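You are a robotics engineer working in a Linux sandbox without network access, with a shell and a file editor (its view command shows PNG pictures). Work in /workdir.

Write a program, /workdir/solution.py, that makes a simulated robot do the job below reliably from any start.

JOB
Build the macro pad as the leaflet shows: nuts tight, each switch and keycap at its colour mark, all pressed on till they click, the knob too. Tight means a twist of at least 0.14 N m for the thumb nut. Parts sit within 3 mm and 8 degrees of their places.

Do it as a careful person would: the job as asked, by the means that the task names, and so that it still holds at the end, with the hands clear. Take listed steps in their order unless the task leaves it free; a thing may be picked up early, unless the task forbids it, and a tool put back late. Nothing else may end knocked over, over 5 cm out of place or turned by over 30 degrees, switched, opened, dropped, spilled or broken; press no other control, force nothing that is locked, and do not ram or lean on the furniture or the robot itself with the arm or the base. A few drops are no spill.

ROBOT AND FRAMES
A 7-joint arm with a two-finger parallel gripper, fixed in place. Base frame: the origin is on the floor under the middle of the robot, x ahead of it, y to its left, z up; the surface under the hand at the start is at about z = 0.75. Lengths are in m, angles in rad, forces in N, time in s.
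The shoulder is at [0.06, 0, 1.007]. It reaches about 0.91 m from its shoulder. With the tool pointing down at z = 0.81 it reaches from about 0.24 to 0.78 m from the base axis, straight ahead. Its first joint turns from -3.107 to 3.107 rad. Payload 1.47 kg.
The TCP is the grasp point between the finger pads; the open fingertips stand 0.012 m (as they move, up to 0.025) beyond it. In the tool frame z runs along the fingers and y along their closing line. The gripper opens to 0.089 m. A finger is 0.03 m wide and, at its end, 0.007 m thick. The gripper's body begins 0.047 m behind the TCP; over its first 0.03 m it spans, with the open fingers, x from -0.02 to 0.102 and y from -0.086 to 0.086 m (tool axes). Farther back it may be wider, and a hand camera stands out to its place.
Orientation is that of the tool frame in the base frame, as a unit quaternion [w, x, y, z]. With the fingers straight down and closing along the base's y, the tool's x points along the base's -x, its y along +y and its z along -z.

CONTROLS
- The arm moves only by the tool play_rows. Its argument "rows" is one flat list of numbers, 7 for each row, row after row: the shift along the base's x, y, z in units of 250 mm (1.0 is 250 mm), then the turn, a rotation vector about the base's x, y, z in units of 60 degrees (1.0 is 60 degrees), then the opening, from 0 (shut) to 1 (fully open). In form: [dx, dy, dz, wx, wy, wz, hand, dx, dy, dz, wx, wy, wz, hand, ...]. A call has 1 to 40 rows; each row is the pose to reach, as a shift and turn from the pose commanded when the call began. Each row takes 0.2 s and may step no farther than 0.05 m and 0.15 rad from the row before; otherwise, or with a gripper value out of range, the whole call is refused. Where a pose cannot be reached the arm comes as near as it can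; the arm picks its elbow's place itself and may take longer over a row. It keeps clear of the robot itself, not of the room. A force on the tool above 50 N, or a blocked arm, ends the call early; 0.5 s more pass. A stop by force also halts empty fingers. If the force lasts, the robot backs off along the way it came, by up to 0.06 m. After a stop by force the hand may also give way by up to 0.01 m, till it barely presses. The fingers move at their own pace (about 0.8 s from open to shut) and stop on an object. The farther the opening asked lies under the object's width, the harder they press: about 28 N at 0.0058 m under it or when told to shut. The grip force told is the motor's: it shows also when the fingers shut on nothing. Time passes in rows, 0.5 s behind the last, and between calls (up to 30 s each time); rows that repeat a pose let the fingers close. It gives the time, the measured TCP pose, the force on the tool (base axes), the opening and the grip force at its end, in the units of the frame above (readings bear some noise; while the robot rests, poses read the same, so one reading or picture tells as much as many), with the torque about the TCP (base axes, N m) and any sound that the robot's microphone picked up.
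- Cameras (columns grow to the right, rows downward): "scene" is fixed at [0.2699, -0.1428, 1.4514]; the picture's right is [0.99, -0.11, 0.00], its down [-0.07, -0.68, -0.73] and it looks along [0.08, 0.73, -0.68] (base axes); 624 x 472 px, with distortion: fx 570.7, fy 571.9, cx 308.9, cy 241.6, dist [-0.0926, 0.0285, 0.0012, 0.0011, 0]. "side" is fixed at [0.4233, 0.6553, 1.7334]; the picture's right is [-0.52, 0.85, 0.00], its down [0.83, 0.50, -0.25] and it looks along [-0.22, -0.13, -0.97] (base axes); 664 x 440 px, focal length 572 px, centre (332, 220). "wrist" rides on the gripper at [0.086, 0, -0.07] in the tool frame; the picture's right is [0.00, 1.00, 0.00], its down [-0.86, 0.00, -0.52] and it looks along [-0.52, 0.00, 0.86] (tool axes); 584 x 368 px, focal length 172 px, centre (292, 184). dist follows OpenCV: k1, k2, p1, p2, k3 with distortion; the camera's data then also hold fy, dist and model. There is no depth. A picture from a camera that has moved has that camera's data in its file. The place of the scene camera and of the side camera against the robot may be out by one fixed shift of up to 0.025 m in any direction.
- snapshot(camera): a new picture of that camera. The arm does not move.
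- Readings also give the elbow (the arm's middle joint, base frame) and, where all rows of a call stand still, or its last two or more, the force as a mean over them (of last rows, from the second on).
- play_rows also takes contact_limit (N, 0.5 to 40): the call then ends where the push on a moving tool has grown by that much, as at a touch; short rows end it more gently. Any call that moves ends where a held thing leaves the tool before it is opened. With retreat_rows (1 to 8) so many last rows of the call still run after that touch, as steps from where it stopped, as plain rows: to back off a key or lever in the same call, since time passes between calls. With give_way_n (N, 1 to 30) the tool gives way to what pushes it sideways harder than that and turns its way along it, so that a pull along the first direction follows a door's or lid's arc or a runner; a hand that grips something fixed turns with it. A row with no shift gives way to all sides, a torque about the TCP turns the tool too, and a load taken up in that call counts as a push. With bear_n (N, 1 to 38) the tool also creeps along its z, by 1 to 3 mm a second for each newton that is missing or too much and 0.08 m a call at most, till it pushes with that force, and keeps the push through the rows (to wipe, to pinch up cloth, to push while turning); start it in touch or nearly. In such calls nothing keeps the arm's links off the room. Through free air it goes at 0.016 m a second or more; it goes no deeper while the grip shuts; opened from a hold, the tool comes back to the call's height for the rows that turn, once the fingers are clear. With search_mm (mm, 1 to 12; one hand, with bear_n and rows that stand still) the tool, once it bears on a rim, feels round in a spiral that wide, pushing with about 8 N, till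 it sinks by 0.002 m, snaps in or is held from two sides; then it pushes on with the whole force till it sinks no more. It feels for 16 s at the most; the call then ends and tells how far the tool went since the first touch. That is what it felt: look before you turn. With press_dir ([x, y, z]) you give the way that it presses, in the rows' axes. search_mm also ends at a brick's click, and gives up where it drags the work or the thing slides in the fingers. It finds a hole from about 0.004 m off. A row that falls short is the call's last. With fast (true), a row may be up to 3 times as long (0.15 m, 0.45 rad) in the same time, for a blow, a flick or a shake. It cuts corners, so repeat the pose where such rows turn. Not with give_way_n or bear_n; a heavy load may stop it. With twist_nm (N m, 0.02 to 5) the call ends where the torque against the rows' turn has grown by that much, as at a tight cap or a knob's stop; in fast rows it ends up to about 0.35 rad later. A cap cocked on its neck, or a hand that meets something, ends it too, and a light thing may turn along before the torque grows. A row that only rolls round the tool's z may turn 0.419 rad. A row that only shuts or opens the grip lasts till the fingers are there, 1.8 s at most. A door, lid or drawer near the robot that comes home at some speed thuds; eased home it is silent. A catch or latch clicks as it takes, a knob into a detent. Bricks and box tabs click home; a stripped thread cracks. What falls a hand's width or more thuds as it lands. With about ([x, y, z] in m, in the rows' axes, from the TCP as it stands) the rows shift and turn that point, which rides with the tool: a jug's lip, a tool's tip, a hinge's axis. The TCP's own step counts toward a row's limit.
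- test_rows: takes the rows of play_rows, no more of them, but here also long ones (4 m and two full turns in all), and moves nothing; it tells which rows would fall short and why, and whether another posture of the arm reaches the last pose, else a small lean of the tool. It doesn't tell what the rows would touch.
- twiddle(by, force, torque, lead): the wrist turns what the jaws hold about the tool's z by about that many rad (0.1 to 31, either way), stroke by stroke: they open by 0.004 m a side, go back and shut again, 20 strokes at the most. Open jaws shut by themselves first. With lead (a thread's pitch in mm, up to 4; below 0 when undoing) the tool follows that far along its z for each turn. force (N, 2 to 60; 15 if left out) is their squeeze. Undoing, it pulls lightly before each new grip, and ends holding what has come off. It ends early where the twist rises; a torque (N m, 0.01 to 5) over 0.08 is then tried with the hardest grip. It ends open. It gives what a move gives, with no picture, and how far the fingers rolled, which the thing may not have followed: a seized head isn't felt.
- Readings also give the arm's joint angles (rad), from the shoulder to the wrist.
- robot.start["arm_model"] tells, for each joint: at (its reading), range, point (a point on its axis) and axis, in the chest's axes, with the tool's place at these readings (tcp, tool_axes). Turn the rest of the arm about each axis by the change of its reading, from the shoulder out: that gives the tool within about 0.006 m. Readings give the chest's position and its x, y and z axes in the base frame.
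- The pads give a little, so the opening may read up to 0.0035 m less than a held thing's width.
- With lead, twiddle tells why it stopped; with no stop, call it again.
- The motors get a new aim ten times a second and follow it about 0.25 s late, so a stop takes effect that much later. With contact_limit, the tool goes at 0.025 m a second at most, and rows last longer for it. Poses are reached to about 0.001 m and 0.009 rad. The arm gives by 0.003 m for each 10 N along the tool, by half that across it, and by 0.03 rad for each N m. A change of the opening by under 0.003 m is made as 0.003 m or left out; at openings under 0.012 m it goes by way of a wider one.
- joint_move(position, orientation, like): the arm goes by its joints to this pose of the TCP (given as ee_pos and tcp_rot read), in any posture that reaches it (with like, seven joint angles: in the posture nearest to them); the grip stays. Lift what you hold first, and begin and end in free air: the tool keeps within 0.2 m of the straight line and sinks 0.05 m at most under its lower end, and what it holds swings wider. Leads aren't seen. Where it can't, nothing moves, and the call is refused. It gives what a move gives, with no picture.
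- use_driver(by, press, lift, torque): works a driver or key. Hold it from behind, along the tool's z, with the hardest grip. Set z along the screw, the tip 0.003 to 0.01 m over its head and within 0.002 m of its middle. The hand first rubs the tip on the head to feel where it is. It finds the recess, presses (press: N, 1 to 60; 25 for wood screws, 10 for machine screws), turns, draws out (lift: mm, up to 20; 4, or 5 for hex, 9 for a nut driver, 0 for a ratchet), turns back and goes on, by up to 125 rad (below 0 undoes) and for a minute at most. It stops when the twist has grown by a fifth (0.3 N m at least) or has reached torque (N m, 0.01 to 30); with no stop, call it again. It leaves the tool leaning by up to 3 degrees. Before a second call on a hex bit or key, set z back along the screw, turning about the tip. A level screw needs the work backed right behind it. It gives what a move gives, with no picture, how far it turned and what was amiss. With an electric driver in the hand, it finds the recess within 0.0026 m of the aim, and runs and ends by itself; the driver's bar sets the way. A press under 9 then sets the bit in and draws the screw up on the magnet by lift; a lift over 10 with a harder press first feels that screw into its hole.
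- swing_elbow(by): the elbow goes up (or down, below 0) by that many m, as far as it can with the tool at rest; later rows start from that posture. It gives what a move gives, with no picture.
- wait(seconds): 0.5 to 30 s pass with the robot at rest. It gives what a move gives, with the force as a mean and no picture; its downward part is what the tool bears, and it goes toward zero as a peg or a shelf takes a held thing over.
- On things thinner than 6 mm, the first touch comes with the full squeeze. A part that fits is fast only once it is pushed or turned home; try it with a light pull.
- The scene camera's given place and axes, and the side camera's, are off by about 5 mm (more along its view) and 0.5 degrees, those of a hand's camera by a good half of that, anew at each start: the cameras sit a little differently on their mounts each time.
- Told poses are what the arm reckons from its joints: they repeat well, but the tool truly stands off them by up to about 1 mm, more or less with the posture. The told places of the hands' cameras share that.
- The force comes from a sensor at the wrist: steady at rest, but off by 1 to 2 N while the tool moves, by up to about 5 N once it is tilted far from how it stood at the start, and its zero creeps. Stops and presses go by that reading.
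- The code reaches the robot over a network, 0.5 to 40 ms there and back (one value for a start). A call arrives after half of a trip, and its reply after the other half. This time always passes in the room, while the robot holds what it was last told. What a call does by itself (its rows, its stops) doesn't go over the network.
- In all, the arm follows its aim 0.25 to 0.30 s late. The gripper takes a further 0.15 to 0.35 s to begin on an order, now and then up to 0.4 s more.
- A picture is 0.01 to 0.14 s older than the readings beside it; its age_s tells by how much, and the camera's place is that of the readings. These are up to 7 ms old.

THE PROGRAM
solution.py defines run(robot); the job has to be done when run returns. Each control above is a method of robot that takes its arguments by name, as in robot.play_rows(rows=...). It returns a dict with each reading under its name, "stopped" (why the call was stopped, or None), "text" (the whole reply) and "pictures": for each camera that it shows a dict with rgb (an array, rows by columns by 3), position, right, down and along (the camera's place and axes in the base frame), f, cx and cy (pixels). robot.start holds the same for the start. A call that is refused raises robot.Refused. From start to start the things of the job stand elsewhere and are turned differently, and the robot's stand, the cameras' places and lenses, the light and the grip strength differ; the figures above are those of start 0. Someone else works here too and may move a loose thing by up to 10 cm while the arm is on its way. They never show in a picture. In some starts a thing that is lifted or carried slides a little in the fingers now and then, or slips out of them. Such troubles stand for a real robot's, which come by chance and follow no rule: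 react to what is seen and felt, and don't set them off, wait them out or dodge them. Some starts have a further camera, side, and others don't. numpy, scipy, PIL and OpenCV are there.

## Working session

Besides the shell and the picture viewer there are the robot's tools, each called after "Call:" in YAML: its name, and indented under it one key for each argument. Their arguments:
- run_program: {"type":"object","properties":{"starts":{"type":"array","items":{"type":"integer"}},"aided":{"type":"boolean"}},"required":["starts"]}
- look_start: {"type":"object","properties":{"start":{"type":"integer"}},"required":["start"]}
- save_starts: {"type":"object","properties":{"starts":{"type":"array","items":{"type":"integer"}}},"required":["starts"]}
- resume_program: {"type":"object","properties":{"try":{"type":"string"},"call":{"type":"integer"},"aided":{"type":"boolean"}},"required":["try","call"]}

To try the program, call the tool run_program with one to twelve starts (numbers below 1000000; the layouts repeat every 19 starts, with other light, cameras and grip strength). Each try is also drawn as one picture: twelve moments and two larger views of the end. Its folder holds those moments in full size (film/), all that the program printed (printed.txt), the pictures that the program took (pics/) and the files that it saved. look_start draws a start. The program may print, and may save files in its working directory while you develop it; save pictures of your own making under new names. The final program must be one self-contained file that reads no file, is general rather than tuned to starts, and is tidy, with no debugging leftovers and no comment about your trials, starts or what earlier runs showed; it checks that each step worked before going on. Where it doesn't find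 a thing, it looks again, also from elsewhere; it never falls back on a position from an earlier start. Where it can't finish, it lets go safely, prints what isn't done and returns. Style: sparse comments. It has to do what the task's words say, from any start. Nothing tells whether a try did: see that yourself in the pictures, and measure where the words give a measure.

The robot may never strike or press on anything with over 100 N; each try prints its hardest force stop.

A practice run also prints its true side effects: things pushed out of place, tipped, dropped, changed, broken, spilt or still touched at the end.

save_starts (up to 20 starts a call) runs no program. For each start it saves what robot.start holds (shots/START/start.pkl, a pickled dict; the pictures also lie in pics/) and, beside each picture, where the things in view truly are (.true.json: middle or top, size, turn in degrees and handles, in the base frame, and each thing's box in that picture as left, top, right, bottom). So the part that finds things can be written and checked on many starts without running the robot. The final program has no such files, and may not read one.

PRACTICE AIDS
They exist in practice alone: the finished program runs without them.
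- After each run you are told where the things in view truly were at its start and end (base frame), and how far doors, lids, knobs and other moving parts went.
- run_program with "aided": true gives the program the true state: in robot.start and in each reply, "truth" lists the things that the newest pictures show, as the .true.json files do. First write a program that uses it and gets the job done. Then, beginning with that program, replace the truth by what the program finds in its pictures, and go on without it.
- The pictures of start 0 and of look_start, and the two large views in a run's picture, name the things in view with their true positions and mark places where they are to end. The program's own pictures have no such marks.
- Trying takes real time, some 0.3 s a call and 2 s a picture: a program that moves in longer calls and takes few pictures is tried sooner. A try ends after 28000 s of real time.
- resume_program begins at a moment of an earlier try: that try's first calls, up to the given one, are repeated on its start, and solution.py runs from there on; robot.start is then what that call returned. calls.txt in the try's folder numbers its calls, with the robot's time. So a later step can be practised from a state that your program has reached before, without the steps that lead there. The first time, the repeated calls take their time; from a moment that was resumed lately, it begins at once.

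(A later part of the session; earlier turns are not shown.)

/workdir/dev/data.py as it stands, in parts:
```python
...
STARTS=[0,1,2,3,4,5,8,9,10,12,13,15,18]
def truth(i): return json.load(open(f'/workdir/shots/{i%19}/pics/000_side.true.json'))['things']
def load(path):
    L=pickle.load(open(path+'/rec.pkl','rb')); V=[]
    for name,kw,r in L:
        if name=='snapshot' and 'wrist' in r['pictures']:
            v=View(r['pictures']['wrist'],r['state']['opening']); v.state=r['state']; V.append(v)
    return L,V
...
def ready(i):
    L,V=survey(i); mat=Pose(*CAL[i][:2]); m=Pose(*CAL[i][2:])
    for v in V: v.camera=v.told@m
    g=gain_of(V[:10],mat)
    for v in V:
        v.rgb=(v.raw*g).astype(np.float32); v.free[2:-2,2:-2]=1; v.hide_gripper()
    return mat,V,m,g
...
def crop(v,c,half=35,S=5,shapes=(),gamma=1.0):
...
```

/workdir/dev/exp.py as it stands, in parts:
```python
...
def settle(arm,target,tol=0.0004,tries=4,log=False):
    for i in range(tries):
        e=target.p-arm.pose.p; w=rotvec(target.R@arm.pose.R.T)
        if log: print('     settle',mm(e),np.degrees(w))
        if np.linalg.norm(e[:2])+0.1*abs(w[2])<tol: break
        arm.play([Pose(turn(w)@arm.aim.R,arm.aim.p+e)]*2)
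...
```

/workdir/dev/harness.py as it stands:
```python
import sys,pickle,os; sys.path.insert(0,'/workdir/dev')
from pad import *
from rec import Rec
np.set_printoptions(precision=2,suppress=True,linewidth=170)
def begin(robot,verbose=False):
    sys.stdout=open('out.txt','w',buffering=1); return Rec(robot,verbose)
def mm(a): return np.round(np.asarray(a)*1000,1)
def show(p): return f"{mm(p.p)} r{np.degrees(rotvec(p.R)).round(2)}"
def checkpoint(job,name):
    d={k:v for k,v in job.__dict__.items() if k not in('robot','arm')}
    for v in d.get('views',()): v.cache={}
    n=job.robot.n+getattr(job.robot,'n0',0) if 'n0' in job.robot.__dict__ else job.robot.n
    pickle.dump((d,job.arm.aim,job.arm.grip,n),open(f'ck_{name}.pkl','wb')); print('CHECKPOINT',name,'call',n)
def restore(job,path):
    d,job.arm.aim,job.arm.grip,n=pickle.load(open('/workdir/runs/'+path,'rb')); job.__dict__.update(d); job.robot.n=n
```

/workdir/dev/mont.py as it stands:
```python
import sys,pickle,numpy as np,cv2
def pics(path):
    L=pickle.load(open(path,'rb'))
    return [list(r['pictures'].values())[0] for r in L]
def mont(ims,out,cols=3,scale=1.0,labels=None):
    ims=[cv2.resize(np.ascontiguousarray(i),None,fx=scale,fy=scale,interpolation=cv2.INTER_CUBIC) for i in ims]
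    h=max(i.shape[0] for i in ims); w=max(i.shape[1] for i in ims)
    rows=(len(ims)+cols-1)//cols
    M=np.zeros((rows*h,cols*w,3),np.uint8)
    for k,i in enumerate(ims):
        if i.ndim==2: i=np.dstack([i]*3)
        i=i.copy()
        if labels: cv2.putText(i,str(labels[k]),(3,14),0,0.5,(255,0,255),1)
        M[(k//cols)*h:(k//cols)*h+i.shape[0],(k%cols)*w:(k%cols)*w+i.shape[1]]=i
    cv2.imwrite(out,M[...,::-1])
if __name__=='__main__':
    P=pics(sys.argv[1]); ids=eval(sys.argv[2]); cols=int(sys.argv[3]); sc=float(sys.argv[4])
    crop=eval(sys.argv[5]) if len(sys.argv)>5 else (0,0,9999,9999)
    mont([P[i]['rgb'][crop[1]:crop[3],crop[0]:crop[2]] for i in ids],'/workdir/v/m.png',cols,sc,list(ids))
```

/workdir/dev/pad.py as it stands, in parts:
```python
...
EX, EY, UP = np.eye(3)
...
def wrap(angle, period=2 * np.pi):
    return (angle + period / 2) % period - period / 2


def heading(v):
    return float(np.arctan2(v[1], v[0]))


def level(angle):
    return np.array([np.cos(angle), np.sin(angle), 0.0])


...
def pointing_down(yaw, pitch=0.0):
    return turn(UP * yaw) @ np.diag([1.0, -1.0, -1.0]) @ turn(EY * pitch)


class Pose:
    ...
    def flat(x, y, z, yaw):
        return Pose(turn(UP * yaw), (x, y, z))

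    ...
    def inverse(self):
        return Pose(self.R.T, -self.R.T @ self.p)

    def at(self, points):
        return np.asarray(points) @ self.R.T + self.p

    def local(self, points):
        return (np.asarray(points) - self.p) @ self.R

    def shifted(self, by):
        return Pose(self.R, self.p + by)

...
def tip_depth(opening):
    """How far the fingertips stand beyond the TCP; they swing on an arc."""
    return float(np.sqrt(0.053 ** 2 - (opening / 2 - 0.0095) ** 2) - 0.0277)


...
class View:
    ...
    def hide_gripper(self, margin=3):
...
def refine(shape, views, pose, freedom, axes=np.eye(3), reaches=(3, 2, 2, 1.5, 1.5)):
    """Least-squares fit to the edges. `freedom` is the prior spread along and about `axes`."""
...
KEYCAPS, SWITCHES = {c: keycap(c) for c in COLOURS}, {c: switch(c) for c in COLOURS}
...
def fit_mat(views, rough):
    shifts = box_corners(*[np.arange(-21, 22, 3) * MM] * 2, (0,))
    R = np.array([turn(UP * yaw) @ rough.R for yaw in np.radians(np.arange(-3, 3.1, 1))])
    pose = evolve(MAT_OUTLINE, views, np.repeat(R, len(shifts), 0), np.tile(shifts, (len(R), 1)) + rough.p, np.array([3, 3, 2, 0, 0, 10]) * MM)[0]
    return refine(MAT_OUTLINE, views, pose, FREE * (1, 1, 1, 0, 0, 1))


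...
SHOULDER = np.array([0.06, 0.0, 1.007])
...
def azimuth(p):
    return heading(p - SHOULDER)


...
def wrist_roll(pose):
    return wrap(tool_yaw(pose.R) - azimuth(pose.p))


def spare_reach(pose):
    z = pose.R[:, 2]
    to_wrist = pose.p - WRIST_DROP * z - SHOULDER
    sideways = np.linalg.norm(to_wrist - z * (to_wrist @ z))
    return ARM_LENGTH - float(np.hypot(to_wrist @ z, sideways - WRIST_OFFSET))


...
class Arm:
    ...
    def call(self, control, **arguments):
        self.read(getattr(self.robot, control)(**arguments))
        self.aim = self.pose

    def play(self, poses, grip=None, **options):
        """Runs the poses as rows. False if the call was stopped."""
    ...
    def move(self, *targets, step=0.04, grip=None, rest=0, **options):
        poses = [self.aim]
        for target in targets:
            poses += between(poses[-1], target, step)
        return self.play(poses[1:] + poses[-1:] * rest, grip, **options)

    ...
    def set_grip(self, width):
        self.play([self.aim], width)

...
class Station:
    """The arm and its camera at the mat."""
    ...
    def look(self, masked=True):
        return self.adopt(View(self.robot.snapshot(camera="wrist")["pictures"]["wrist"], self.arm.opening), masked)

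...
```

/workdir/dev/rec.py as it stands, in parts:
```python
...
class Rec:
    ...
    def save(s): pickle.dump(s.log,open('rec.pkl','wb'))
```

View /workdir/v/m.png

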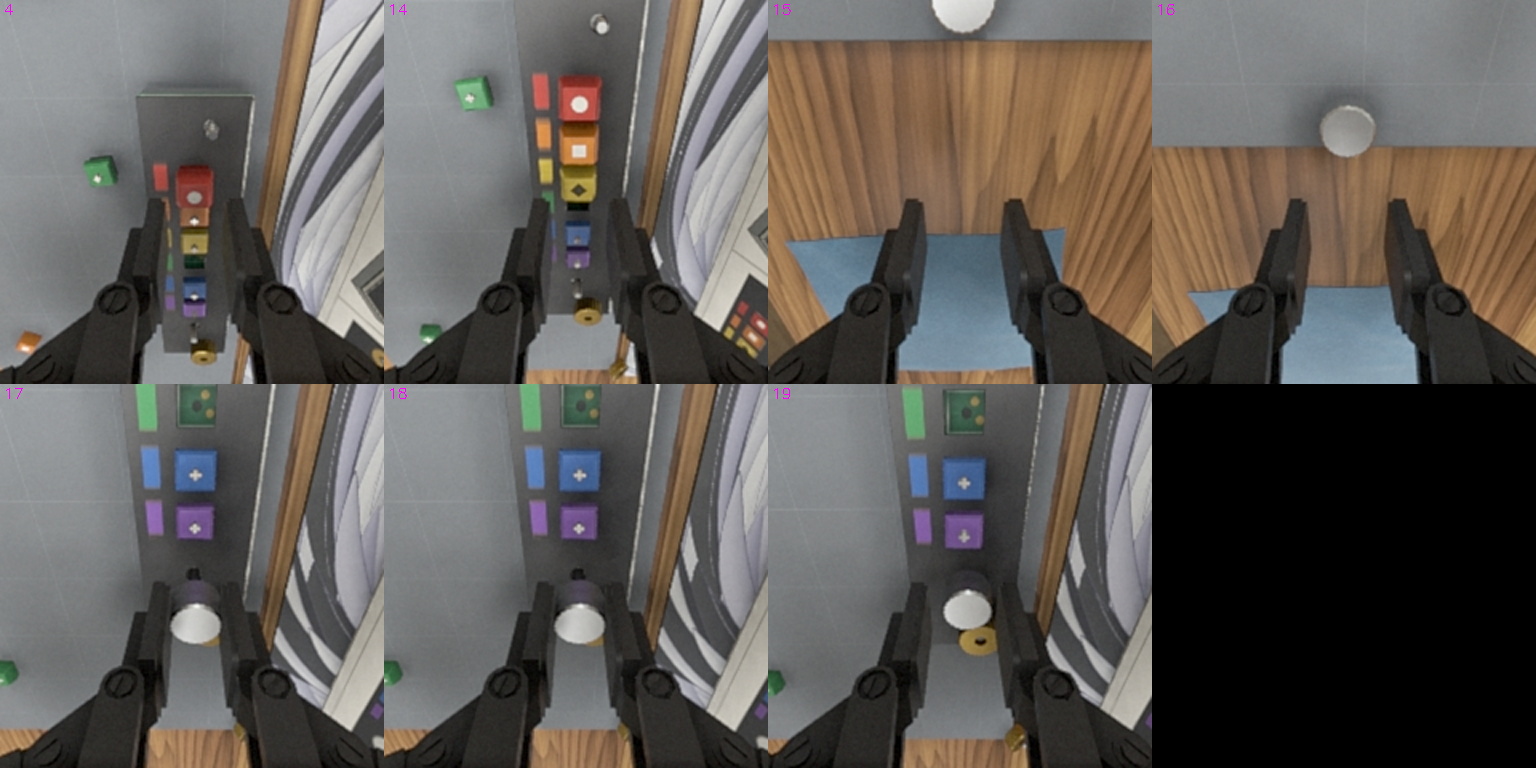

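```bash
cd /workdir; cat > solution.py <<'E'
import sys; sys.path.insert(0,'/workdir/dev')
from exp import *
def run(robot):
    robot=begin(robot); job=Station(robot); arm=job.arm; restore(job,'021_start31/ck_j.pkl')
    try:
        base=job.base; parts=dict(job.parts)
        plate=Pose(base.R,(*base.p[:2],0.776))@Pose.flat(0.000,0.0005,0,0); yaw=base.yaw+np.pi
        def tr():
            job.look(); print([(t['name'],t['centre'],t['foot_top_z'],t['tilt']) for t in robot.log[-1][2].get('truth',{}).get('things',[]) if 'knob' in t['name'] or 'nut' in t['name']] if isinstance(robot.log[-1][2].get('truth'),dict) else [(t['name'],t['centre'],t.get('foot_top_z'),t.get('tilt')) for t in robot.log[-1][2].get('truth',[]) if 'knob' in t['name'] or 'red' in t['name']])
        def st(t):
            print(t,mm(plate.local(arm.pose.at((0,0,tip_depth(arm.opening))))),arm.force,arm.torque,arm.opening,arm.squeeze,[e[:200] for e in arm.text.split('\n') if not e.startswith(('ee_','tcp','chest','elbow','contact','torque','opening','gripper','joint','mean','stopped in row','truth'))])
        tr()
        t=Pose(pointing_down(yaw),plate.at((0.072,0,0.028+tip_depth(0))))
        arm.fly(t.shifted(0.01*UP),t,grip=0); arm.set_grip(0); st('above')
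        for f in (5,10,14,18,22,26,30,34):
            arm.play([arm.aim]*(12 if f==5 else 5),bear_n=f); st(f'bear {f}')
            if 'heard' in arm.text: break
        arm.fly(arm.aim.shifted(0.03*UP),step=0.01); arm.set_grip(0.04); tr()
        checkpoint(job,'k')
    finally: robot.save()
E
```

```text
(no output)
```

Call:
resume_program:
  try: "021_start31"
  call: 449
  aided: true

```text
start 31: the program ran to its end; ended at 617 s after 11 calls; force stops 0; side effects: none; picture: runs/022_start31/film.png
truly, at the start (base frame, m): circuit board middle [0.269, 0.614, 0.773], turned -45.0 degrees; spacer frame middle [0.151, 0.52, 0.766], turned 142.0 degrees; switch plate middle [0.216, 0.569, 0.765], turned -45.0 degrees; thumb nut middle [0.583, 0.299, 0.761], turned 148.0 degrees; thumb nut middle [0.677, 0.298, 0.76], turned 150.0 degrees; red key switch middle [0.429, 0.32, 0.764], turned -132.0 degrees; orange key switch middle [0.336, 0.442, 0.764], turned -45.0 degrees; yellow key switch middle [0.513, 0.265, 0.764], turned -45.0 degrees; green key switch middle [0.373, 0.455, 0.764], turned 52.0 degrees; blue key switch middle [0.501, 0.298, 0.764], turned 65.0 degrees; purple key switch middle [0.372, 0.375, 0.764], turned 125.0 degrees; red keycap middle [0.322, 0.357, 0.761], turned -45.0 degrees; orange keycap middle [0.438, 0.241, 0.761], turned 100.0 degrees; yellow keycap middle [0.302, 0.302, 0.761], turned 3.0 degrees; green keycap middle [0.481, 0.218, 0.761], turned -139.0 degrees; blue keycap middle [0.243, 0.396, 0.761], turned 168.0 degrees
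truly, at the end (base frame, m): circuit board middle [0.461, 0.447, 0.779], turned -45.0 degrees; spacer frame middle [0.461, 0.447, 0.774], turned -45.0 degrees; switch plate middle [0.46, 0.446, 0.777], turned -45.0 degrees; thumb nut middle [0.538, 0.381, 0.783], turned -112.0 degrees; thumb nut middle [0.676, 0.298, 0.76], turned 148.0 degrees; red key switch middle [0.409, 0.497, 0.78], turned -135.0 degrees; orange key switch middle [0.425, 0.482, 0.78], turned -45.0 degrees; yellow key switch middle [0.441, 0.466, 0.78], turned -45.0 degrees; green key switch middle [0.373, 0.456, 0.764], turned 52.0 degrees; blue key switch middle [0.473, 0.434, 0.78], turned 45.0 degrees; purple key switch middle [0.489, 0.418, 0.78], turned 135.0 degrees; red keycap middle [0.409, 0.497, 0.79], turned -45.0 degrees; orange keycap middle [0.425, 0.482, 0.79], turned 136.0 degrees; yellow keycap middle [0.441, 0.466, 0.79], turned 46.0 degrees; green keycap middle [0.481, 0.218, 0.761], turned -139.0 degrees; blue keycap middle [0.244, 0.396, 0.761], turned 168.0 degrees
```

```bash
cd /workdir; grep -v '^  #' $(ls -d runs/* | tail -1)/out.txt | cut -c1-500; grep -A12 Traceback $(ls -d runs/* | tail -1)/printed.txt
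```

```text
[('red key switch', [0.409, 0.497, 0.78], [0.772, 0.788], 0), ('red keycap', [0.409, 0.497, 0.79], [0.785, 0.796], 0)]
above [72.2 -0.  28.1] [0.6 0.8 0. ] [-0.11  0.09  0.  ] 0.0 19.4 ['time: 604.8']
bear 5 [71.9  0.6 22.2] [-1.1 -0.8  5. ] [-0.16  0.12  0.01] 0.0 19.9 ['time: 607.7']
bear 10 [72.   1.2 21.8] [-3.7 -2.2 10.9] [-0.19  0.17  0.01] 0.0 19.7 ['time: 609.3']
bear 14 [72.   1.3 21.7] [-5.  -3.6 14.2] [-0.22  0.21  0.01] 0.0 20.4 ['time: 610.8']
bear 18 [71.9  1.4 21.5] [-5.1 -5.1 18.4] [-0.26  0.25  0.01] 0.0 19.7 ['time: 612.4']
bear 22 [72.   1.2 20.8] [-7.  -6.7 22.2] [-0.3   0.3   0.02] 0.0 20.1 ['time: 614.0', 'heard: snap']
[('red key switch', [0.409, 0.497, 0.78], [0.772, 0.788], 0), ('red keycap', [0.409, 0.497, 0.79], [0.785, 0.796], 0)]
CHECKPOINT k call 460
```

```bash
cd /workdir; python3 - <<'E'
import pickle
L=pickle.load(open('runs/022_start31/rec.pkl','rb'))
t=L[-1][2]['truth']
print(type(t)); 
print([x for x in (t if isinstance(t,list) else t['things']) if 'nut' in x['name']])
print([x['name'] for x in (t if isinstance(t,list) else t['things'])])
print(L[-2][2].keys()); print(L[-2][2]['text'][:900])
E
cat runs/016_start31/solution.py | tail -15; cut -c1-330 runs/016_start31/out.txt | tail -12;  cat runs/017_start31/solution.py | tail -12; cut -c1-330 runs/017_start31/out.txt | grep -v '^  #' | tail -40
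```

```text
<class 'list'>
[{'name': 'thumb nut', 'centre': [0.538, 0.381, 0.783], 'size': [0.022, 0.022, 0.011], 'yaw': -112.0, 'tilt': 0, 'foot_top_z': [0.778, 0.789]}, {'name': 'thumb nut', 'centre': [0.676, 0.298, 0.76], 'size': [0.022, 0.022, 0.011], 'yaw': 148.0, 'tilt': 31, 'foot_top_z': [0.749, 0.772]}]
['circuit board', 'spacer frame', 'switch plate', 'thumb nut', 'thumb nut', 'red key switch', 'orange key switch', 'yellow key switch', 'green key switch', 'blue key switch', 'purple key switch', 'red keycap', 'orange keycap', 'yellow keycap', 'green keycap', 'blue keycap']
dict_keys(['stopped', 'text', 'time', 'ee_pos', 'tcp_rot', 'contact_force', 'mean force', 'torque', 'opening', 'gripper_force', 'joint angles', 'elbow', "joints allow a turn about the tool's z of", 'chest position', 'chest axes', 'truth', 'pictures'])
time: 616.9
ee_pos: [0.5109, 0.3953, 0.8368]
tcp_rot: [0.002, 0.382, 0.924, 0.001]
contact_force: [0.4, 0.9, -0.4]
mean force: [0.23, 0.82, -0.39]
torque: [-0.13, 0.06, 0.0]
opening: 0.04
gripper_force: 0.0
joint angles: [0.461, 0.592, 0.316, 1.639, -0.222, 0.944, -1.499]
elbow: [0.2359, 0.1061, 1.222]
joints allow a turn about the tool's z of: [5.236, -1.92]
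chest position: [0.0001, 0.0001, 1.0069]
chest axes: [[1.0, 0.0, 0.0], [0.0, 1.0, 0.0], [0.0, 0.0, 1.0]]
import sys; sys.path.insert(0,'/workdir/dev')
from exp import *
def run(robot):
    robot=begin(robot); job=Station(robot); arm=job.arm; restore(job,'013_start31/ck_f.pkl'); robot.n=185; arm.aim=arm.pose; arm.grip=0
    try:
        mouth,held,base=job.mouth,job.held,job.base
        def st(t):
            p=mouth.inverse()@arm.pose@held; print(t,mm(p.p),round(np.degrees(p.yaw)),arm.force,arm.torque,arm.opening,arm.squeeze,extra(arm))
        for k in range(16):
            a=arm.aim; arm.play([Pose(turn(-UP*0.1*k)@a.R,a.p) for k in(1,2,2,2)]); st('more')
            if abs(arm.torque[2])>0.6: break
        arm.set_grip(0.03); st('open')
    finally: robot.save()
more [ -0.    0.4 -10. ] -108 [0.1 0.2 0. ] [-0.01  0.02  0.02] 0.0219 26.1 []
more [  0.    0.4 -10. ] -120 [ 0.3  0.3 -0.1] [0.   0.06 0.01] 0.0219 26.0 []
more [  0.1   0.4 -10. ] -131 [ 0.   0.4 -0.2] [-0.02  0.02  0.03] 0.0219 25.8 []
more [  0.1   0.5 -10. ] -142 [ 0.3  0.3 -0.3] [-0.01  0.08  0.01] 0.0219 25.8 []
more [  0.2   0.6 -10.1] -153 [ 0.3  0.6 -0.1] [-0.04  0.08  0.  ] 0.0219 25.8 []
more [  0.2   0.6 -10.1] -165 [ 0.6  0.3 -0.1] [0.   0.13 0.01] 0.0219 25.9 []
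more [  0.2   0.6 -10.2] -176 [ 0.4  0.2 -0.1] [-0.03  0.08  0.04] 0.0219 26.3 []
more [  0.3   0.6 -10.2] 172 [0.6 0.  0.1] [0.   0.06 0.04] 0.0219 26.3 []
more [  0.2   0.6 -10.2] 161 [ 0.3  0.2 -0.3] [-0.04  0.09  0.05] 0.0219 25.6 []
more [  0.3   0.5 -10.3] 149 [ 0.   0.5 -0.2] [-0.06  0.07  0.04] 0.0219 26.3 []
more [  0.4   0.5 -10.3] 138 [ 0.9  0.7 -0.1] [-0.05  0.13  0.01] 0.0216 25.7 []
open [  0.4   0.5 -10.3] 138 [ 0.4  0.3 -0.2] [-0.04  0.07  0.01] 0.0297 0.1 []
    robot=begin(robot); job=Station(robot); arm=job.arm; restore(job,'013_start31/ck_f.pkl'); robot.n=179; arm.aim=arm.pose; arm.grip=0
    try:
        mouth,held,base=job.mouth,job.held,job.base
        def st(t):
            p=mouth.inverse()@arm.pose@held; print(t,mm(p.p),round(np.degrees(p.yaw)),arm.force,arm.torque,arm.opening,arm.squeeze,extra(arm))
        st('start')
        for lim in (0.1,0.12,0.15,0.15,0.2,0.2,0.25,0.3,0.4):
            if wrist_roll(arm.pose)<-1.2:
                c=arm.pose.p; arm.set_grip(0.03); arm.move(Pose(pointing_down(azimuth(c)+2.5),c)); arm.set_grip(0); st('regrip')
            a=arm.aim; arm.play([Pose(turn(-UP*0.05*k)@a.R,a.p) for k in range(1,21)],twist_nm=lim); st(f'lim {lim}')
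        arm.set_grip(0.03); st('open')
    finally: robot.save()
start [ 0.1  0.1 -9.8] -5 [0.2 0.3 0. ] [-0.05  0.   -0.04] 0.0219 25.6 ['stopped in row 6: the torque grew by the amount asked; the commanded pose is now the measured one']
lim 0.1 [ 0.1  0.1 -9.9] -19 [0.1 0.1 0.1] [ 0.    0.02 -0.05] 0.0219 26.2 ['stopped in row 6: the torque grew by the amount asked; the commanded pose is now the measured one']
lim 0.12 [ 0.   0.1 -9.9] -22 [0.1 0.4 0.3] [-0.05  0.06 -0.06] 0.0219 25.5 ['stopped in row 3: the torque grew by the amount asked; the commanded pose is now the measured one']
lim 0.15 [ 0.   0.1 -9.9] -33 [0.1 0.3 0. ] [-0.02  0.04 -0.07] 0.0219 25.2 ['stopped in row 6: the torque grew by the amount asked; the commanded pose is now the measured one']
lim 0.15 [-0.   0.1 -9.9] -36 [0.2 0.6 0.1] [ 0.01  0.09 -0.06] 0.0219 25.8 ['stopped in row 3: the torque grew by the amount asked; the commanded pose is now the measured one']
lim 0.2 [ -0.    0.3 -10. ] -93 [0.2 0.2 0.2] [-0.07  0.03  0.1 ] 0.0219 26.0 []
lim 0.2 [  0.1   0.5 -10.1] -150 [0.  0.3 0.1] [-0.05 -0.01  0.08] 0.0219 26.1 []
lim 0.25 [  0.3   0.5 -10.3] 153 [ 0.  -0.3 -0.4] [-0.01  0.    0.09] 0.0219 25.2 []
regrip [-0.3 -0.1 -9.9] 48 [-0.2  0.   0.8] [0.03 0.03 0.  ] 0.0216 26.1 []
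lim 0.3 [ -0.7   0.4 -10.1] -9 [ 0.3  0.3 -0.4] [-0.07  0.04  0.11] 0.0216 25.7 []
lim 0.4 [ -0.3   0.9 -10.2] -66 [-0.3  0.3 -0.1] [-0.05 -0.01  0.17] 0.0216 25.8 []
open [ -1.3   0.9 -10.2] -67 [ 1.6 -0.8  0.2] [-0.1  -0.06  0.01] 0.03 0.0 []
```

```bash
cd /workdir; cat > solution.py <<'E'
import sys; sys.path.insert(0,'/workdir/dev')
from exp import *
def run(robot):
    robot=begin(robot); job=Station(robot); arm=job.arm; restore(job,'015_start31/ck_g.pkl'); robot.n=188
    try:
        mouth,held,base=job.mouth,job.held,job.base
        def st(t):
            r=robot.log[-1][2]; p=mouth.inverse()@arm.pose@held; job.look(); T=[x for x in robot.log[-1][2]['truth'] if 'nut' in x['name'] and x['centre'][2]>0.775]
            print(t,r['time'],mm(p.p),round(np.degrees(wrist_roll(arm.pose))),arm.force,arm.torque,arm.opening,arm.squeeze,[(x['yaw'],x['centre'][2]) for x in T],[e[:300] for e in arm.text.split('\n') if not e.startswith(('ee_','tcp','chest','elbow','contact','torque','opening','gripper','joint','mean','truth','time'))])
        c=(mouth.shifted(-0.0085*UP)@held.inverse()).p
        t=Pose(pointing_down(azimuth(c)+0.5),c); arm.fly(t.shifted(0.03*UP),grip=0.026); arm.move(t,step=0.005,rest=1); settle(arm,t); st('there')
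        for tq in (0.16,0.16,0.2,0.25,0.3):
            arm.call('twiddle',by=10,torque=tq,lead=1.0); st(f'tw {tq}')
    finally: robot.save()
E
```

```text
(no output)
```

Call:
resume_program:
  try: "015_start31"
  call: 188
  aided: true

```text
start 31: the program ran to its end; ended at 426 s after 17 calls; force stops 0; side effects: none; picture: runs/023_start31/film.png
truly, at the start (base frame, m): circuit board middle [0.269, 0.614, 0.773], turned -45.0 degrees; spacer frame middle [0.151, 0.52, 0.766], turned 142.0 degrees; switch plate middle [0.216, 0.569, 0.765], turned -45.0 degrees; thumb nut middle [0.583, 0.299, 0.761], turned 148.0 degrees; thumb nut middle [0.677, 0.298, 0.76], turned 150.0 degrees; red key switch middle [0.429, 0.32, 0.764], turned -132.0 degrees; orange key switch middle [0.336, 0.442, 0.764], turned -45.0 degrees; yellow key switch middle [0.513, 0.265, 0.764], turned -45.0 degrees; green key switch middle [0.373, 0.455, 0.764], turned 52.0 degrees; blue key switch middle [0.501, 0.298, 0.764], turned 65.0 degrees; purple key switch middle [0.372, 0.375, 0.764], turned 125.0 degrees; red keycap middle [0.322, 0.357, 0.761], turned -45.0 degrees; orange keycap middle [0.438, 0.241, 0.761], turned 100.0 degrees; yellow keycap middle [0.302, 0.302, 0.761], turned 3.0 degrees; green keycap middle [0.481, 0.218, 0.761], turned -139.0 degrees; blue keycap middle [0.243, 0.396, 0.761], turned 168.0 degrees
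truly, at the end (base frame, m): circuit board middle [0.459, 0.445, 0.779], turned -45.0 degrees; spacer frame middle [0.46, 0.445, 0.774], turned -45.0 degrees; switch plate middle [0.46, 0.445, 0.777], turned -45.0 degrees; thumb nut middle [0.536, 0.379, 0.783], turned 112.0 degrees; thumb nut middle [0.677, 0.298, 0.76], turned 148.0 degrees; red key switch middle [0.429, 0.32, 0.764], turned -132.0 degrees; orange key switch middle [0.336, 0.442, 0.764], turned -45.0 degrees; yellow key switch middle [0.513, 0.265, 0.764], turned -45.0 degrees; green key switch middle [0.373, 0.455, 0.764], turned 52.0 degrees; blue key switch middle [0.501, 0.298, 0.764], turned 65.0 degrees; purple key switch middle [0.372, 0.375, 0.764], turned 125.0 degrees; red keycap middle [0.322, 0.357, 0.761], turned -45.0 degrees; orange keycap middle [0.438, 0.241, 0.761], turned 100.0 degrees; yellow keycap middle [0.302, 0.302, 0.761], turned 3.0 degrees; green keycap middle [0.481, 0.218, 0.761], turned -139.0 degrees; blue keycap middle [0.243, 0.396, 0.761], turned 168.0 degrees
```

```bash
cd /workdir; grep -v '^  #' $(ls -d runs/* | tail -1)/out.txt | cut -c1-700; grep -A12 Traceback $(ls -d runs/* | tail -1)/printed.txt
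```

```text
there 311.5 [-0.7  0.2 -8.1] 29 [ 0.4  0.2 -0.3] [-0.03  0.06 -0.01] 0.0259 0.0 [(-112.0, 0.783)] []
tw 0.16 327.0 [-0.2  0.4 -8.7] -50 [ 0.2  0.5 -0.1] [-0.06  0.04  0.  ] 0.0335 0.0 [(124.0, 0.783)] ['fingers rolled: 1.955', 'strokes: 3', 'stopped: the twist at the wrist rose to the torque asked for']
tw 0.16 338.7 [-0.4  0.1 -8.9] -53 [0.1 0.2 0. ] [-0.03  0.01  0.  ] 0.0324 0.0 [(120.0, 0.783)] ['fingers rolled: 0.017', 'strokes: 2', 'stopped: the twist at the wrist rose to the torque asked for']
tw 0.2 350.4 [-0.1  0.9 -9.1] -58 [ 0.1  0.1 -0.2] [-0.01  0.01  0.  ] 0.0324 0.2 [(117.0, 0.783)] ['fingers rolled: 0.017', 'strokes: 2', 'stopped: the twist at the wrist rose to the torque asked for']
tw 0.25 362.2 [ 0.1  0.7 -9.2] -62 [0.3 0.2 0. ] [-0.03  0.05  0.  ] 0.0327 0.0 [(115.0, 0.783)] ['fingers rolled: 0.017', 'strokes: 2', 'stopped: the twist at the wrist rose to the torque asked for']
tw 0.3 426.1 [ 1.   0.9 -8.5] -95 [-0.2  0.3 -0.5] [-0.05 -0.02  0.01] 0.0327 0.1 [(112.0, 0.783)] ['fingers rolled: 10.001', 'strokes: 9']
```

```bash
cd /workdir/dev; cat > t9.py <<'E'
from data import *
for i in STARTS:
    mat,V,m,g=ready(i); mat=fit_mat(V[:10],mat); b=mat@Pose.flat(0.06,0.085,0,0)
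    s=f'S{i} yaw{np.degrees(mat.yaw):.0f}'
    for nm,x,y,z in(('Lstud',-0.101,0.008,0.047),('red',-0.0695,0,0.048),('Rstud',0.101,0.008,0.047)):
        p=b.at((x,y,z)); s+=f' {nm} {spare_reach(Pose(pointing_down(0),p))*1000:.0f} az{np.degrees(wrap(azimuth(p)-mat.yaw)):.0f}'
    for t in truth(i)[:3]:
        c=np.array(t['centre']); c[2]=t['foot_top_z'][0] if t['tilt']<2 else c[2]-t['size'][2]/2; d=level(np.radians(t['yaw'])); d*=np.sign(d@(c-SHOULDER))
        sp=lambda off,pit: spare_reach(Pose(pointing_down(heading(d),np.radians(pit)),c-d*off)@Pose(np.eye(3),(0,0,-0.018)))*1000
        if sp(0,0)<15: s+=f"\n     {t['name']} rad{np.degrees(wrap(heading(d)-azimuth(c))):.0f} "+' '.join(f'{o}/{p}:{sp(o/1000,p):.0f}' for o,p in((0,0),(40,0),(80,0),(0,20),(40,20),(80,20),(40,35),(80,35)))
    far=[(t['name'],round(spare_reach(Pose(pointing_down(0),np.array(t['centre'])+0.02*UP))*1000)) for t in truth(i)[3:]]
    print(s,[f for f in far if f[1]<15])
E
python3 t9.py; grep -n 'grip\|in hand' ../runs/012_start31/out.txt | head -20; python3 - <<'E'
import pickle
L=pickle.load(open('/workdir/runs/012_start31/rec.pkl','rb'))
print([(r['opening'],r['contact_force'][2]) for n,k,r in L if n=='play_rows' and 0.05<r['opening']<0.056 and not r['stopped']][:30])
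E
```

```text
S0 yaw-45 Lstud 54 az115 red 74 az113 Rstud 111 az98
     circuit board rad42 0/0:-62 40/0:-33 80/0:-5 0/20:1 40/20:28 80/20:54 40/35:62 80/35:86 []
S1 yaw-45 Lstud 6 az101 red 19 az98 Rstud 15 az84 [('thumb nut', 13)]
S2 yaw-45 Lstud 74 az111 red 92 az109 Rstud 116 az93
     circuit board rad-74 0/0:-50 40/0:-40 80/0:-31 0/20:-29 40/20:-24 80/20:-20 40/35:-20 80/35:-19 []
S3 yaw-45 Lstud 167 az115 red 186 az112 Rstud 217 az94 []
S4 yaw-45 Lstud 104 az102 red 118 az100 Rstud 114 az83 []
S5 yaw-45 Lstud 62 az97 red 74 az95 Rstud 57 az80 []
S8 yaw-90 Lstud 41 az111 red 59 az108 Rstud 83 az93
     circuit board rad21 0/0:-104 40/0:-67 80/0:-30 0/20:-24 40/20:13 80/20:49 40/35:57 80/35:93 []
S9 yaw-45 Lstud 9 az113 red 28 az111 Rstud 62 az97
     circuit board rad5 0/0:-99 40/0:-59 80/0:-19 0/20:-13 40/20:26 80/20:66 40/35:74 80/35:114
     switch plate rad52 0/0:8 40/0:32 80/0:54 0/20:59 40/20:80 80/20:98 40/35:105 80/35:120 []
S10 yaw-45 Lstud 54 az102 red 67 az99 Rstud 64 az84
     circuit board rad-37 0/0:-14 40/0:18 80/0:48 0/20:54 40/20:84 80/20:112 40/35:121 80/35:147 []
S12 yaw-45 Lstud 102 az102 red 115 az100 Rstud 112 az84 []
S13 yaw-45 Lstud 27 az110 red 44 az107 Rstud 66 az93
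     circuit board rad29 0/0:-92 40/0:-57 80/0:-23 0/20:-18 40/20:16 80/20:49 40/35:58 80/35:90 []
S15 yaw-45 Lstud 152 az103 red 166 az100 Rstud 163 az83 []
S18 yaw-45 Lstud -21 az108 red -4 az106 Rstud 16 az93
     circuit board rad70 0/0:-100 40/0:-87 80/0:-76 0/20:-73 40/20:-64 80/20:-57 40/35:-55 80/35:-51
     switch plate rad56 0/0:3 40/0:25 80/0:45 0/20:49 40/20:67 80/20:83 40/35:88 80/35:101 [('thumb nut', -28)]
3:grip 0.054 25.7 [0.4 0.  0.2]
4:in hand [0.3 0.6 1.3] r[ 0.49  0.62 -0.25] 0.73
5:in hand [-0.5  0.1 -0.6] r[-0.14 -0.14 -0.04] 0.73
9:grip 0.054 25.1 [-0.5 -0.1  0.8]
10:in hand [ 0.  -0.4  0.6] r[ 0.31 -0.07 -0.05] 0.88
11:in hand [ 0.9  0.5 -0.6] r[-0.64 -0.02 -0.05] 0.88
19:grip 0.054 25.6 [0.1 0.1 0.2]
20:in hand [ 0.1  0.4 -0.4] r[ 0.15 -0.47 -0.03] 0.72
21:in hand [-0.  -0.   0.1] r[-0.29  0.04  0.11] 0.73
26:grip 0.0213 20.6 [ 0.2 -0.2 -0.1]
27:in hand [-0.3 -0.2  0.1] r[-0.    0.38  0.  ] 0.88
28:in hand [-0.1 -0.  -0.2] r[-0.    0.64  0.  ] 0.69
[(0.054, 0.2), (0.054, -0.7), (0.054, -0.3), (0.054, -0.4), (0.054, -0.5), (0.054, -0.6), (0.054, 0.8), (0.054, -0.5), (0.054, -0.4), (0.054, -0.7), (0.054, -0.7), (0.054, -0.5), (0.054, -0.5), (0.054, -0.6), (0.054, -0.6), (0.054, -0.9), (0.054, -0.7), (0.054, -0.7), (0.054, -0.6), (0.054, -0.3), (0.054, -0.6), (0.054, -0.3), (0.054, -0.7), (0.054, 0.2), (0.054, -0.7), (0.054, -0.8), (0.054, -0.8), (0.054, -0.7), (0.054, -0.7), (0.054, -0.9)]
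```

```bash
cd /workdir; cat > solution.py <<'E'
import sys; sys.path.insert(0,'/workdir/dev')
from exp import *
def run(robot):
    robot=begin(robot); job=Station(robot); arm=job.arm; restore(job,'022_start31/ck_k.pkl')
    try:
        base=job.base
        plate=Pose(base.R,(*base.p[:2],0.778))@Pose.flat(0.000,0.0005,0,0); yaw=base.yaw+np.pi
        arm.set_grip(0.028)
        for d in (-3,0.5,2,3.5,5,6.5,8,10):
            t=Pose(pointing_down(yaw),plate.at((0.02,-0.027-0.021-d*MM,0.004+tip_depth(0.028))))
            arm.fly(Pose(arm.aim.R,(*arm.aim.p[:2],max(arm.aim.p[2],0.82))),t.shifted(0.01*UP),t,step=0.02); settle(arm,t)
            arm.move(arm.aim.shifted(-0.0245*UP),step=0.002,contact_limit=3)
            q=plate.local(arm.pose.at((0,0,tip_depth(0.028)))); s=bool(arm.stopped); f=arm.force
            arm.move(arm.aim.shifted(-0.002*UP),rest=2); q2=plate.local(arm.pose.at((0,0,tip_depth(0.028))))
            print('gap',mm(-q[1]-0.048),'tip z',mm(q[2]),s,f,'then',mm(-q2[1]-0.048),mm(q2[2]),arm.force,arm.opening)
    finally: robot.save()
E
```

```text
(no output)
```

Call:
resume_program:
  try: "022_start31"
  call: 460

```text
start 31: the program ran to its end; ended at 671 s after 37 calls; force stops 0; side effects: macro board is still touched; picture: runs/024_start31/film.png
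truly, at the start (base frame, m): circuit board middle [0.269, 0.614, 0.773], turned -45.0 degrees; spacer frame middle [0.151, 0.52, 0.766], turned 142.0 degrees; switch plate middle [0.216, 0.569, 0.765], turned -45.0 degrees; thumb nut middle [0.583, 0.299, 0.761], turned 148.0 degrees; thumb nut middle [0.677, 0.298, 0.76], turned 150.0 degrees; red key switch middle [0.429, 0.32, 0.764], turned -132.0 degrees; orange key switch middle [0.336, 0.442, 0.764], turned -45.0 degrees; yellow key switch middle [0.513, 0.265, 0.764], turned -45.0 degrees; green key switch middle [0.373, 0.455, 0.764], turned 52.0 degrees; blue key switch middle [0.501, 0.298, 0.764], turned 65.0 degrees; purple key switch middle [0.372, 0.375, 0.764], turned 125.0 degrees; red keycap middle [0.322, 0.357, 0.761], turned -45.0 degrees; orange keycap middle [0.438, 0.241, 0.761], turned 100.0 degrees; yellow keycap middle [0.302, 0.302, 0.761], turned 3.0 degrees; green keycap middle [0.481, 0.218, 0.761], turned -139.0 degrees; blue keycap middle [0.243, 0.396, 0.761], turned 168.0 degrees
truly, at the end (base frame, m): circuit board middle [0.461, 0.447, 0.779], turned -45.0 degrees; spacer frame middle [0.462, 0.447, 0.773], turned -45.0 degrees; switch plate middle [0.461, 0.447, 0.776], turned -45.0 degrees; thumb nut middle [0.538, 0.381, 0.783], turned -112.0 degrees; thumb nut middle [0.676, 0.298, 0.76], turned 148.0 degrees; red key switch middle [0.411, 0.498, 0.78], turned -135.0 degrees; orange key switch middle [0.426, 0.482, 0.78], turned -45.0 degrees; yellow key switch middle [0.442, 0.467, 0.78], turned -45.0 degrees; green key switch middle [0.373, 0.456, 0.764], turned 52.0 degrees; blue key switch middle [0.474, 0.435, 0.78], turned 45.0 degrees; purple key switch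 middle [0.49, 0.419, 0.78], turned 135.0 degrees; red keycap middle [0.411, 0.498, 0.79], turned -45.0 degrees; orange keycap middle [0.426, 0.482, 0.79], turned 136.0 degrees; yellow keycap middle [0.442, 0.467, 0.79], turned 46.0 degrees; green keycap middle [0.481, 0.218, 0.761], turned -139.0 degrees; blue keycap middle [0.244, 0.396, 0.761], turned 168.0 degrees
```

```bash
cd /workdir; grep -v '^  #' $(ls -d runs/* | tail -1)/out.txt | cut -c1-300; grep -A12 Traceback $(ls -d runs/* | tail -1)/printed.txt; cd dev; cat > t10.py <<'E'
from data import *
for i in range(19):
    T=truth(i); print(i,[(t['name'][:7],t['tilt'],[round(z*1000-756) for z in t['foot_top_z']]) for t in T[:3]],[(t['name'][:10],t['tilt']) for t in T[3:] if t['tilt']>3])
E
python3 t10.py
```

```text
gap -3.7 tip z 0.2 True [0.4 0.5 0.6] then -3.7 -0.2 [0.  1.1 2.3] 0.0281
gap 0.4 tip z -7.7 True [0.6 0.2 0.6] then -0.2 -8.1 [-0.2  0.3  3.4] 0.0281
gap 1.3 tip z -7.8 True [0.5 0.4 0.8] then 0.8 -8.1 [-0.3 -0.5  3.5] 0.0275
gap 2.7 tip z -7.6 True [0.5 0.4 0.6] then 2.1 -7.8 [-0.6 -0.6  3.3] 0.0275
gap 4.3 tip z -7.6 True [0.  0.  0.9] then 4.0 -7.8 [-0.8 -0.9  3.3] 0.0275
gap 5.6 tip z -15.1 True [ 0.4 -0.2  1. ] then 5.7 -15.4 [ 0.9 -0.5  3.3] 0.0281
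gap 8.2 tip z -21.0 False [0.8 0.7 0.1] then 7.8 -21.8 [0.5 0.5 2.7] 0.0281
gap 9.5 tip z -20.5 False [ 0.8  0.4 -0.2] then 9.5 -21.5 [1.  0.4 2.1] 0.0281
0 [('circuit', 2, [5, 30]), ('spacer ', 12, [0, 15]), ('switch ', 0, [8, 10])] [('thumb nut', 6), ('yellow key', 25), ('green keyc', 17)]
1 [('circuit', 4, [0, 33]), ('spacer ', 0, [8, 12]), ('switch ', 4, [0, 16])] []
2 [('circuit', 6, [-6, 35]), ('spacer ', 12, [0, 15]), ('switch ', 0, [8, 10])] [('thumb nut', 26), ('orange key', 29), ('blue keyca', 17)]
3 [('circuit', 0, [10, 29]), ('spacer ', 0, [8, 12]), ('switch ', 0, [8, 10])] [('yellow key', 33), ('blue keyca', 16)]
4 [('circuit', 0, [8, 27]), ('spacer ', 8, [0, 17]), ('switch ', 0, [8, 10])] [('thumb nut', 7), ('yellow key', 22)]
5 [('circuit', 1, [8, 30]), ('spacer ', 0, [8, 12]), ('switch ', 0, [8, 10])] [('red keycap', 23), ('orange key', 22), ('blue keyca', 29)]
6 [('circuit', 2, [8, 29]), ('spacer ', 0, [8, 12]), ('switch ', 0, [8, 10])] [('green keyc', 15)]
7 [('circuit', 2, [7, 31]), ('spacer ', 0, [8, 12]), ('switch ', 0, [8, 10])] []
8 [('circuit', 12, [-6, 32]), ('spacer ', 0, [8, 12]), ('switch ', 0, [8, 10])] [('yellow key', 21)]
9 [('circuit', 1, [6, 30]), ('spacer ', 21, [-6, 19]), ('switch ', 0, [8, 10])] [('thumb nut', 20), ('yellow key', 22), ('blue keyca', 20)]
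10 [('circuit', 6, [-6, 37]), ('spacer ', 3, [0, 17]), ('switch ', 0, [8, 10])] [('orange key', 18)]
11 [('circuit', 0, [10, 29]), ('spacer ', 0, [8, 12]), ('switch ', 0, [8, 10])] [('yellow key', 19)]
12 [('circuit', 0, [8, 27]), ('spacer ', 0, [8, 12]), ('switch ', 0, [8, 10])] [('thumb nut', 28)]
13 [('circuit', 0, [0, 19]), ('spacer ', 0, [8, 12]), ('switch ', 0, [8, 10])] [('thumb nut', 34)]
14 [('circuit', 3, [0, 32]), ('spacer ', 0, [8, 12]), ('switch ', 0, [8, 10])] []
15 [('circuit', 0, [10, 29]), ('spacer ', 0, [8, 12]), ('switch ', 0, [8, 10])] []
16 [('circuit', 14, [-6, 35]), ('spacer ', 0, [8, 12]), ('switch ', 0, [8, 10])] [('thumb nut', 7)]
17 [('circuit', 4, [-6, 31]), ('spacer ', 0, [8, 12]), ('switch ', 0, [8, 10])] [('yellow key', 29)]
18 [('circuit', 3, [0, 33]), ('spacer ', 0, [8, 12]), ('switch ', 0, [8, 10])] [('thumb nut', 8)]
```

```bash
cd /workdir/dev; cat > t10.py <<'E'
from data import *
d,aim,grip,n=pickle.load(open('../runs/021_start31/ck_j.pkl','rb'))
L,V=load('../runs/021_start31'); ims=[]
for i,c in ((2,'red'),(7,'orange'),(12,'yellow')):
    v=V[i]; v.camera=v.told@d['mount']; v.rgb=(v.raw*d['gain']).astype(np.float32); v.hide_gripper(); k=KEYCAPS[c]
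    h=Pose(np.diag([1,-1,-1.]),(0.004,0,tip_depth(0.0176)+0.001-k.height/2)); p=v.tool@h
    q=refine(k.shape,[v],p,np.array([0.002,0.0007,0.001,0.0,0.05,0.0]),axes=v.tool.R); print(v.tool.local(q.p)*1000,h.p*1000)
    ims+=[crop(v,p.p,25,8,[(k.shape,p)],0.7),crop(v,p.p,25,8,[(k.shape,q)],0.7)]
mont(ims[::2]+ims[1::2],'/workdir/v/m.png',3)
E
python3 t10.py
```

```text
[ 3.322  0.746 20.287] [ 4.     0.    20.845]
[ 2.582  0.644 20.215] [ 4.     0.    20.845]
[ 3.564  0.099 20.505] [ 4.     0.    20.845]
```

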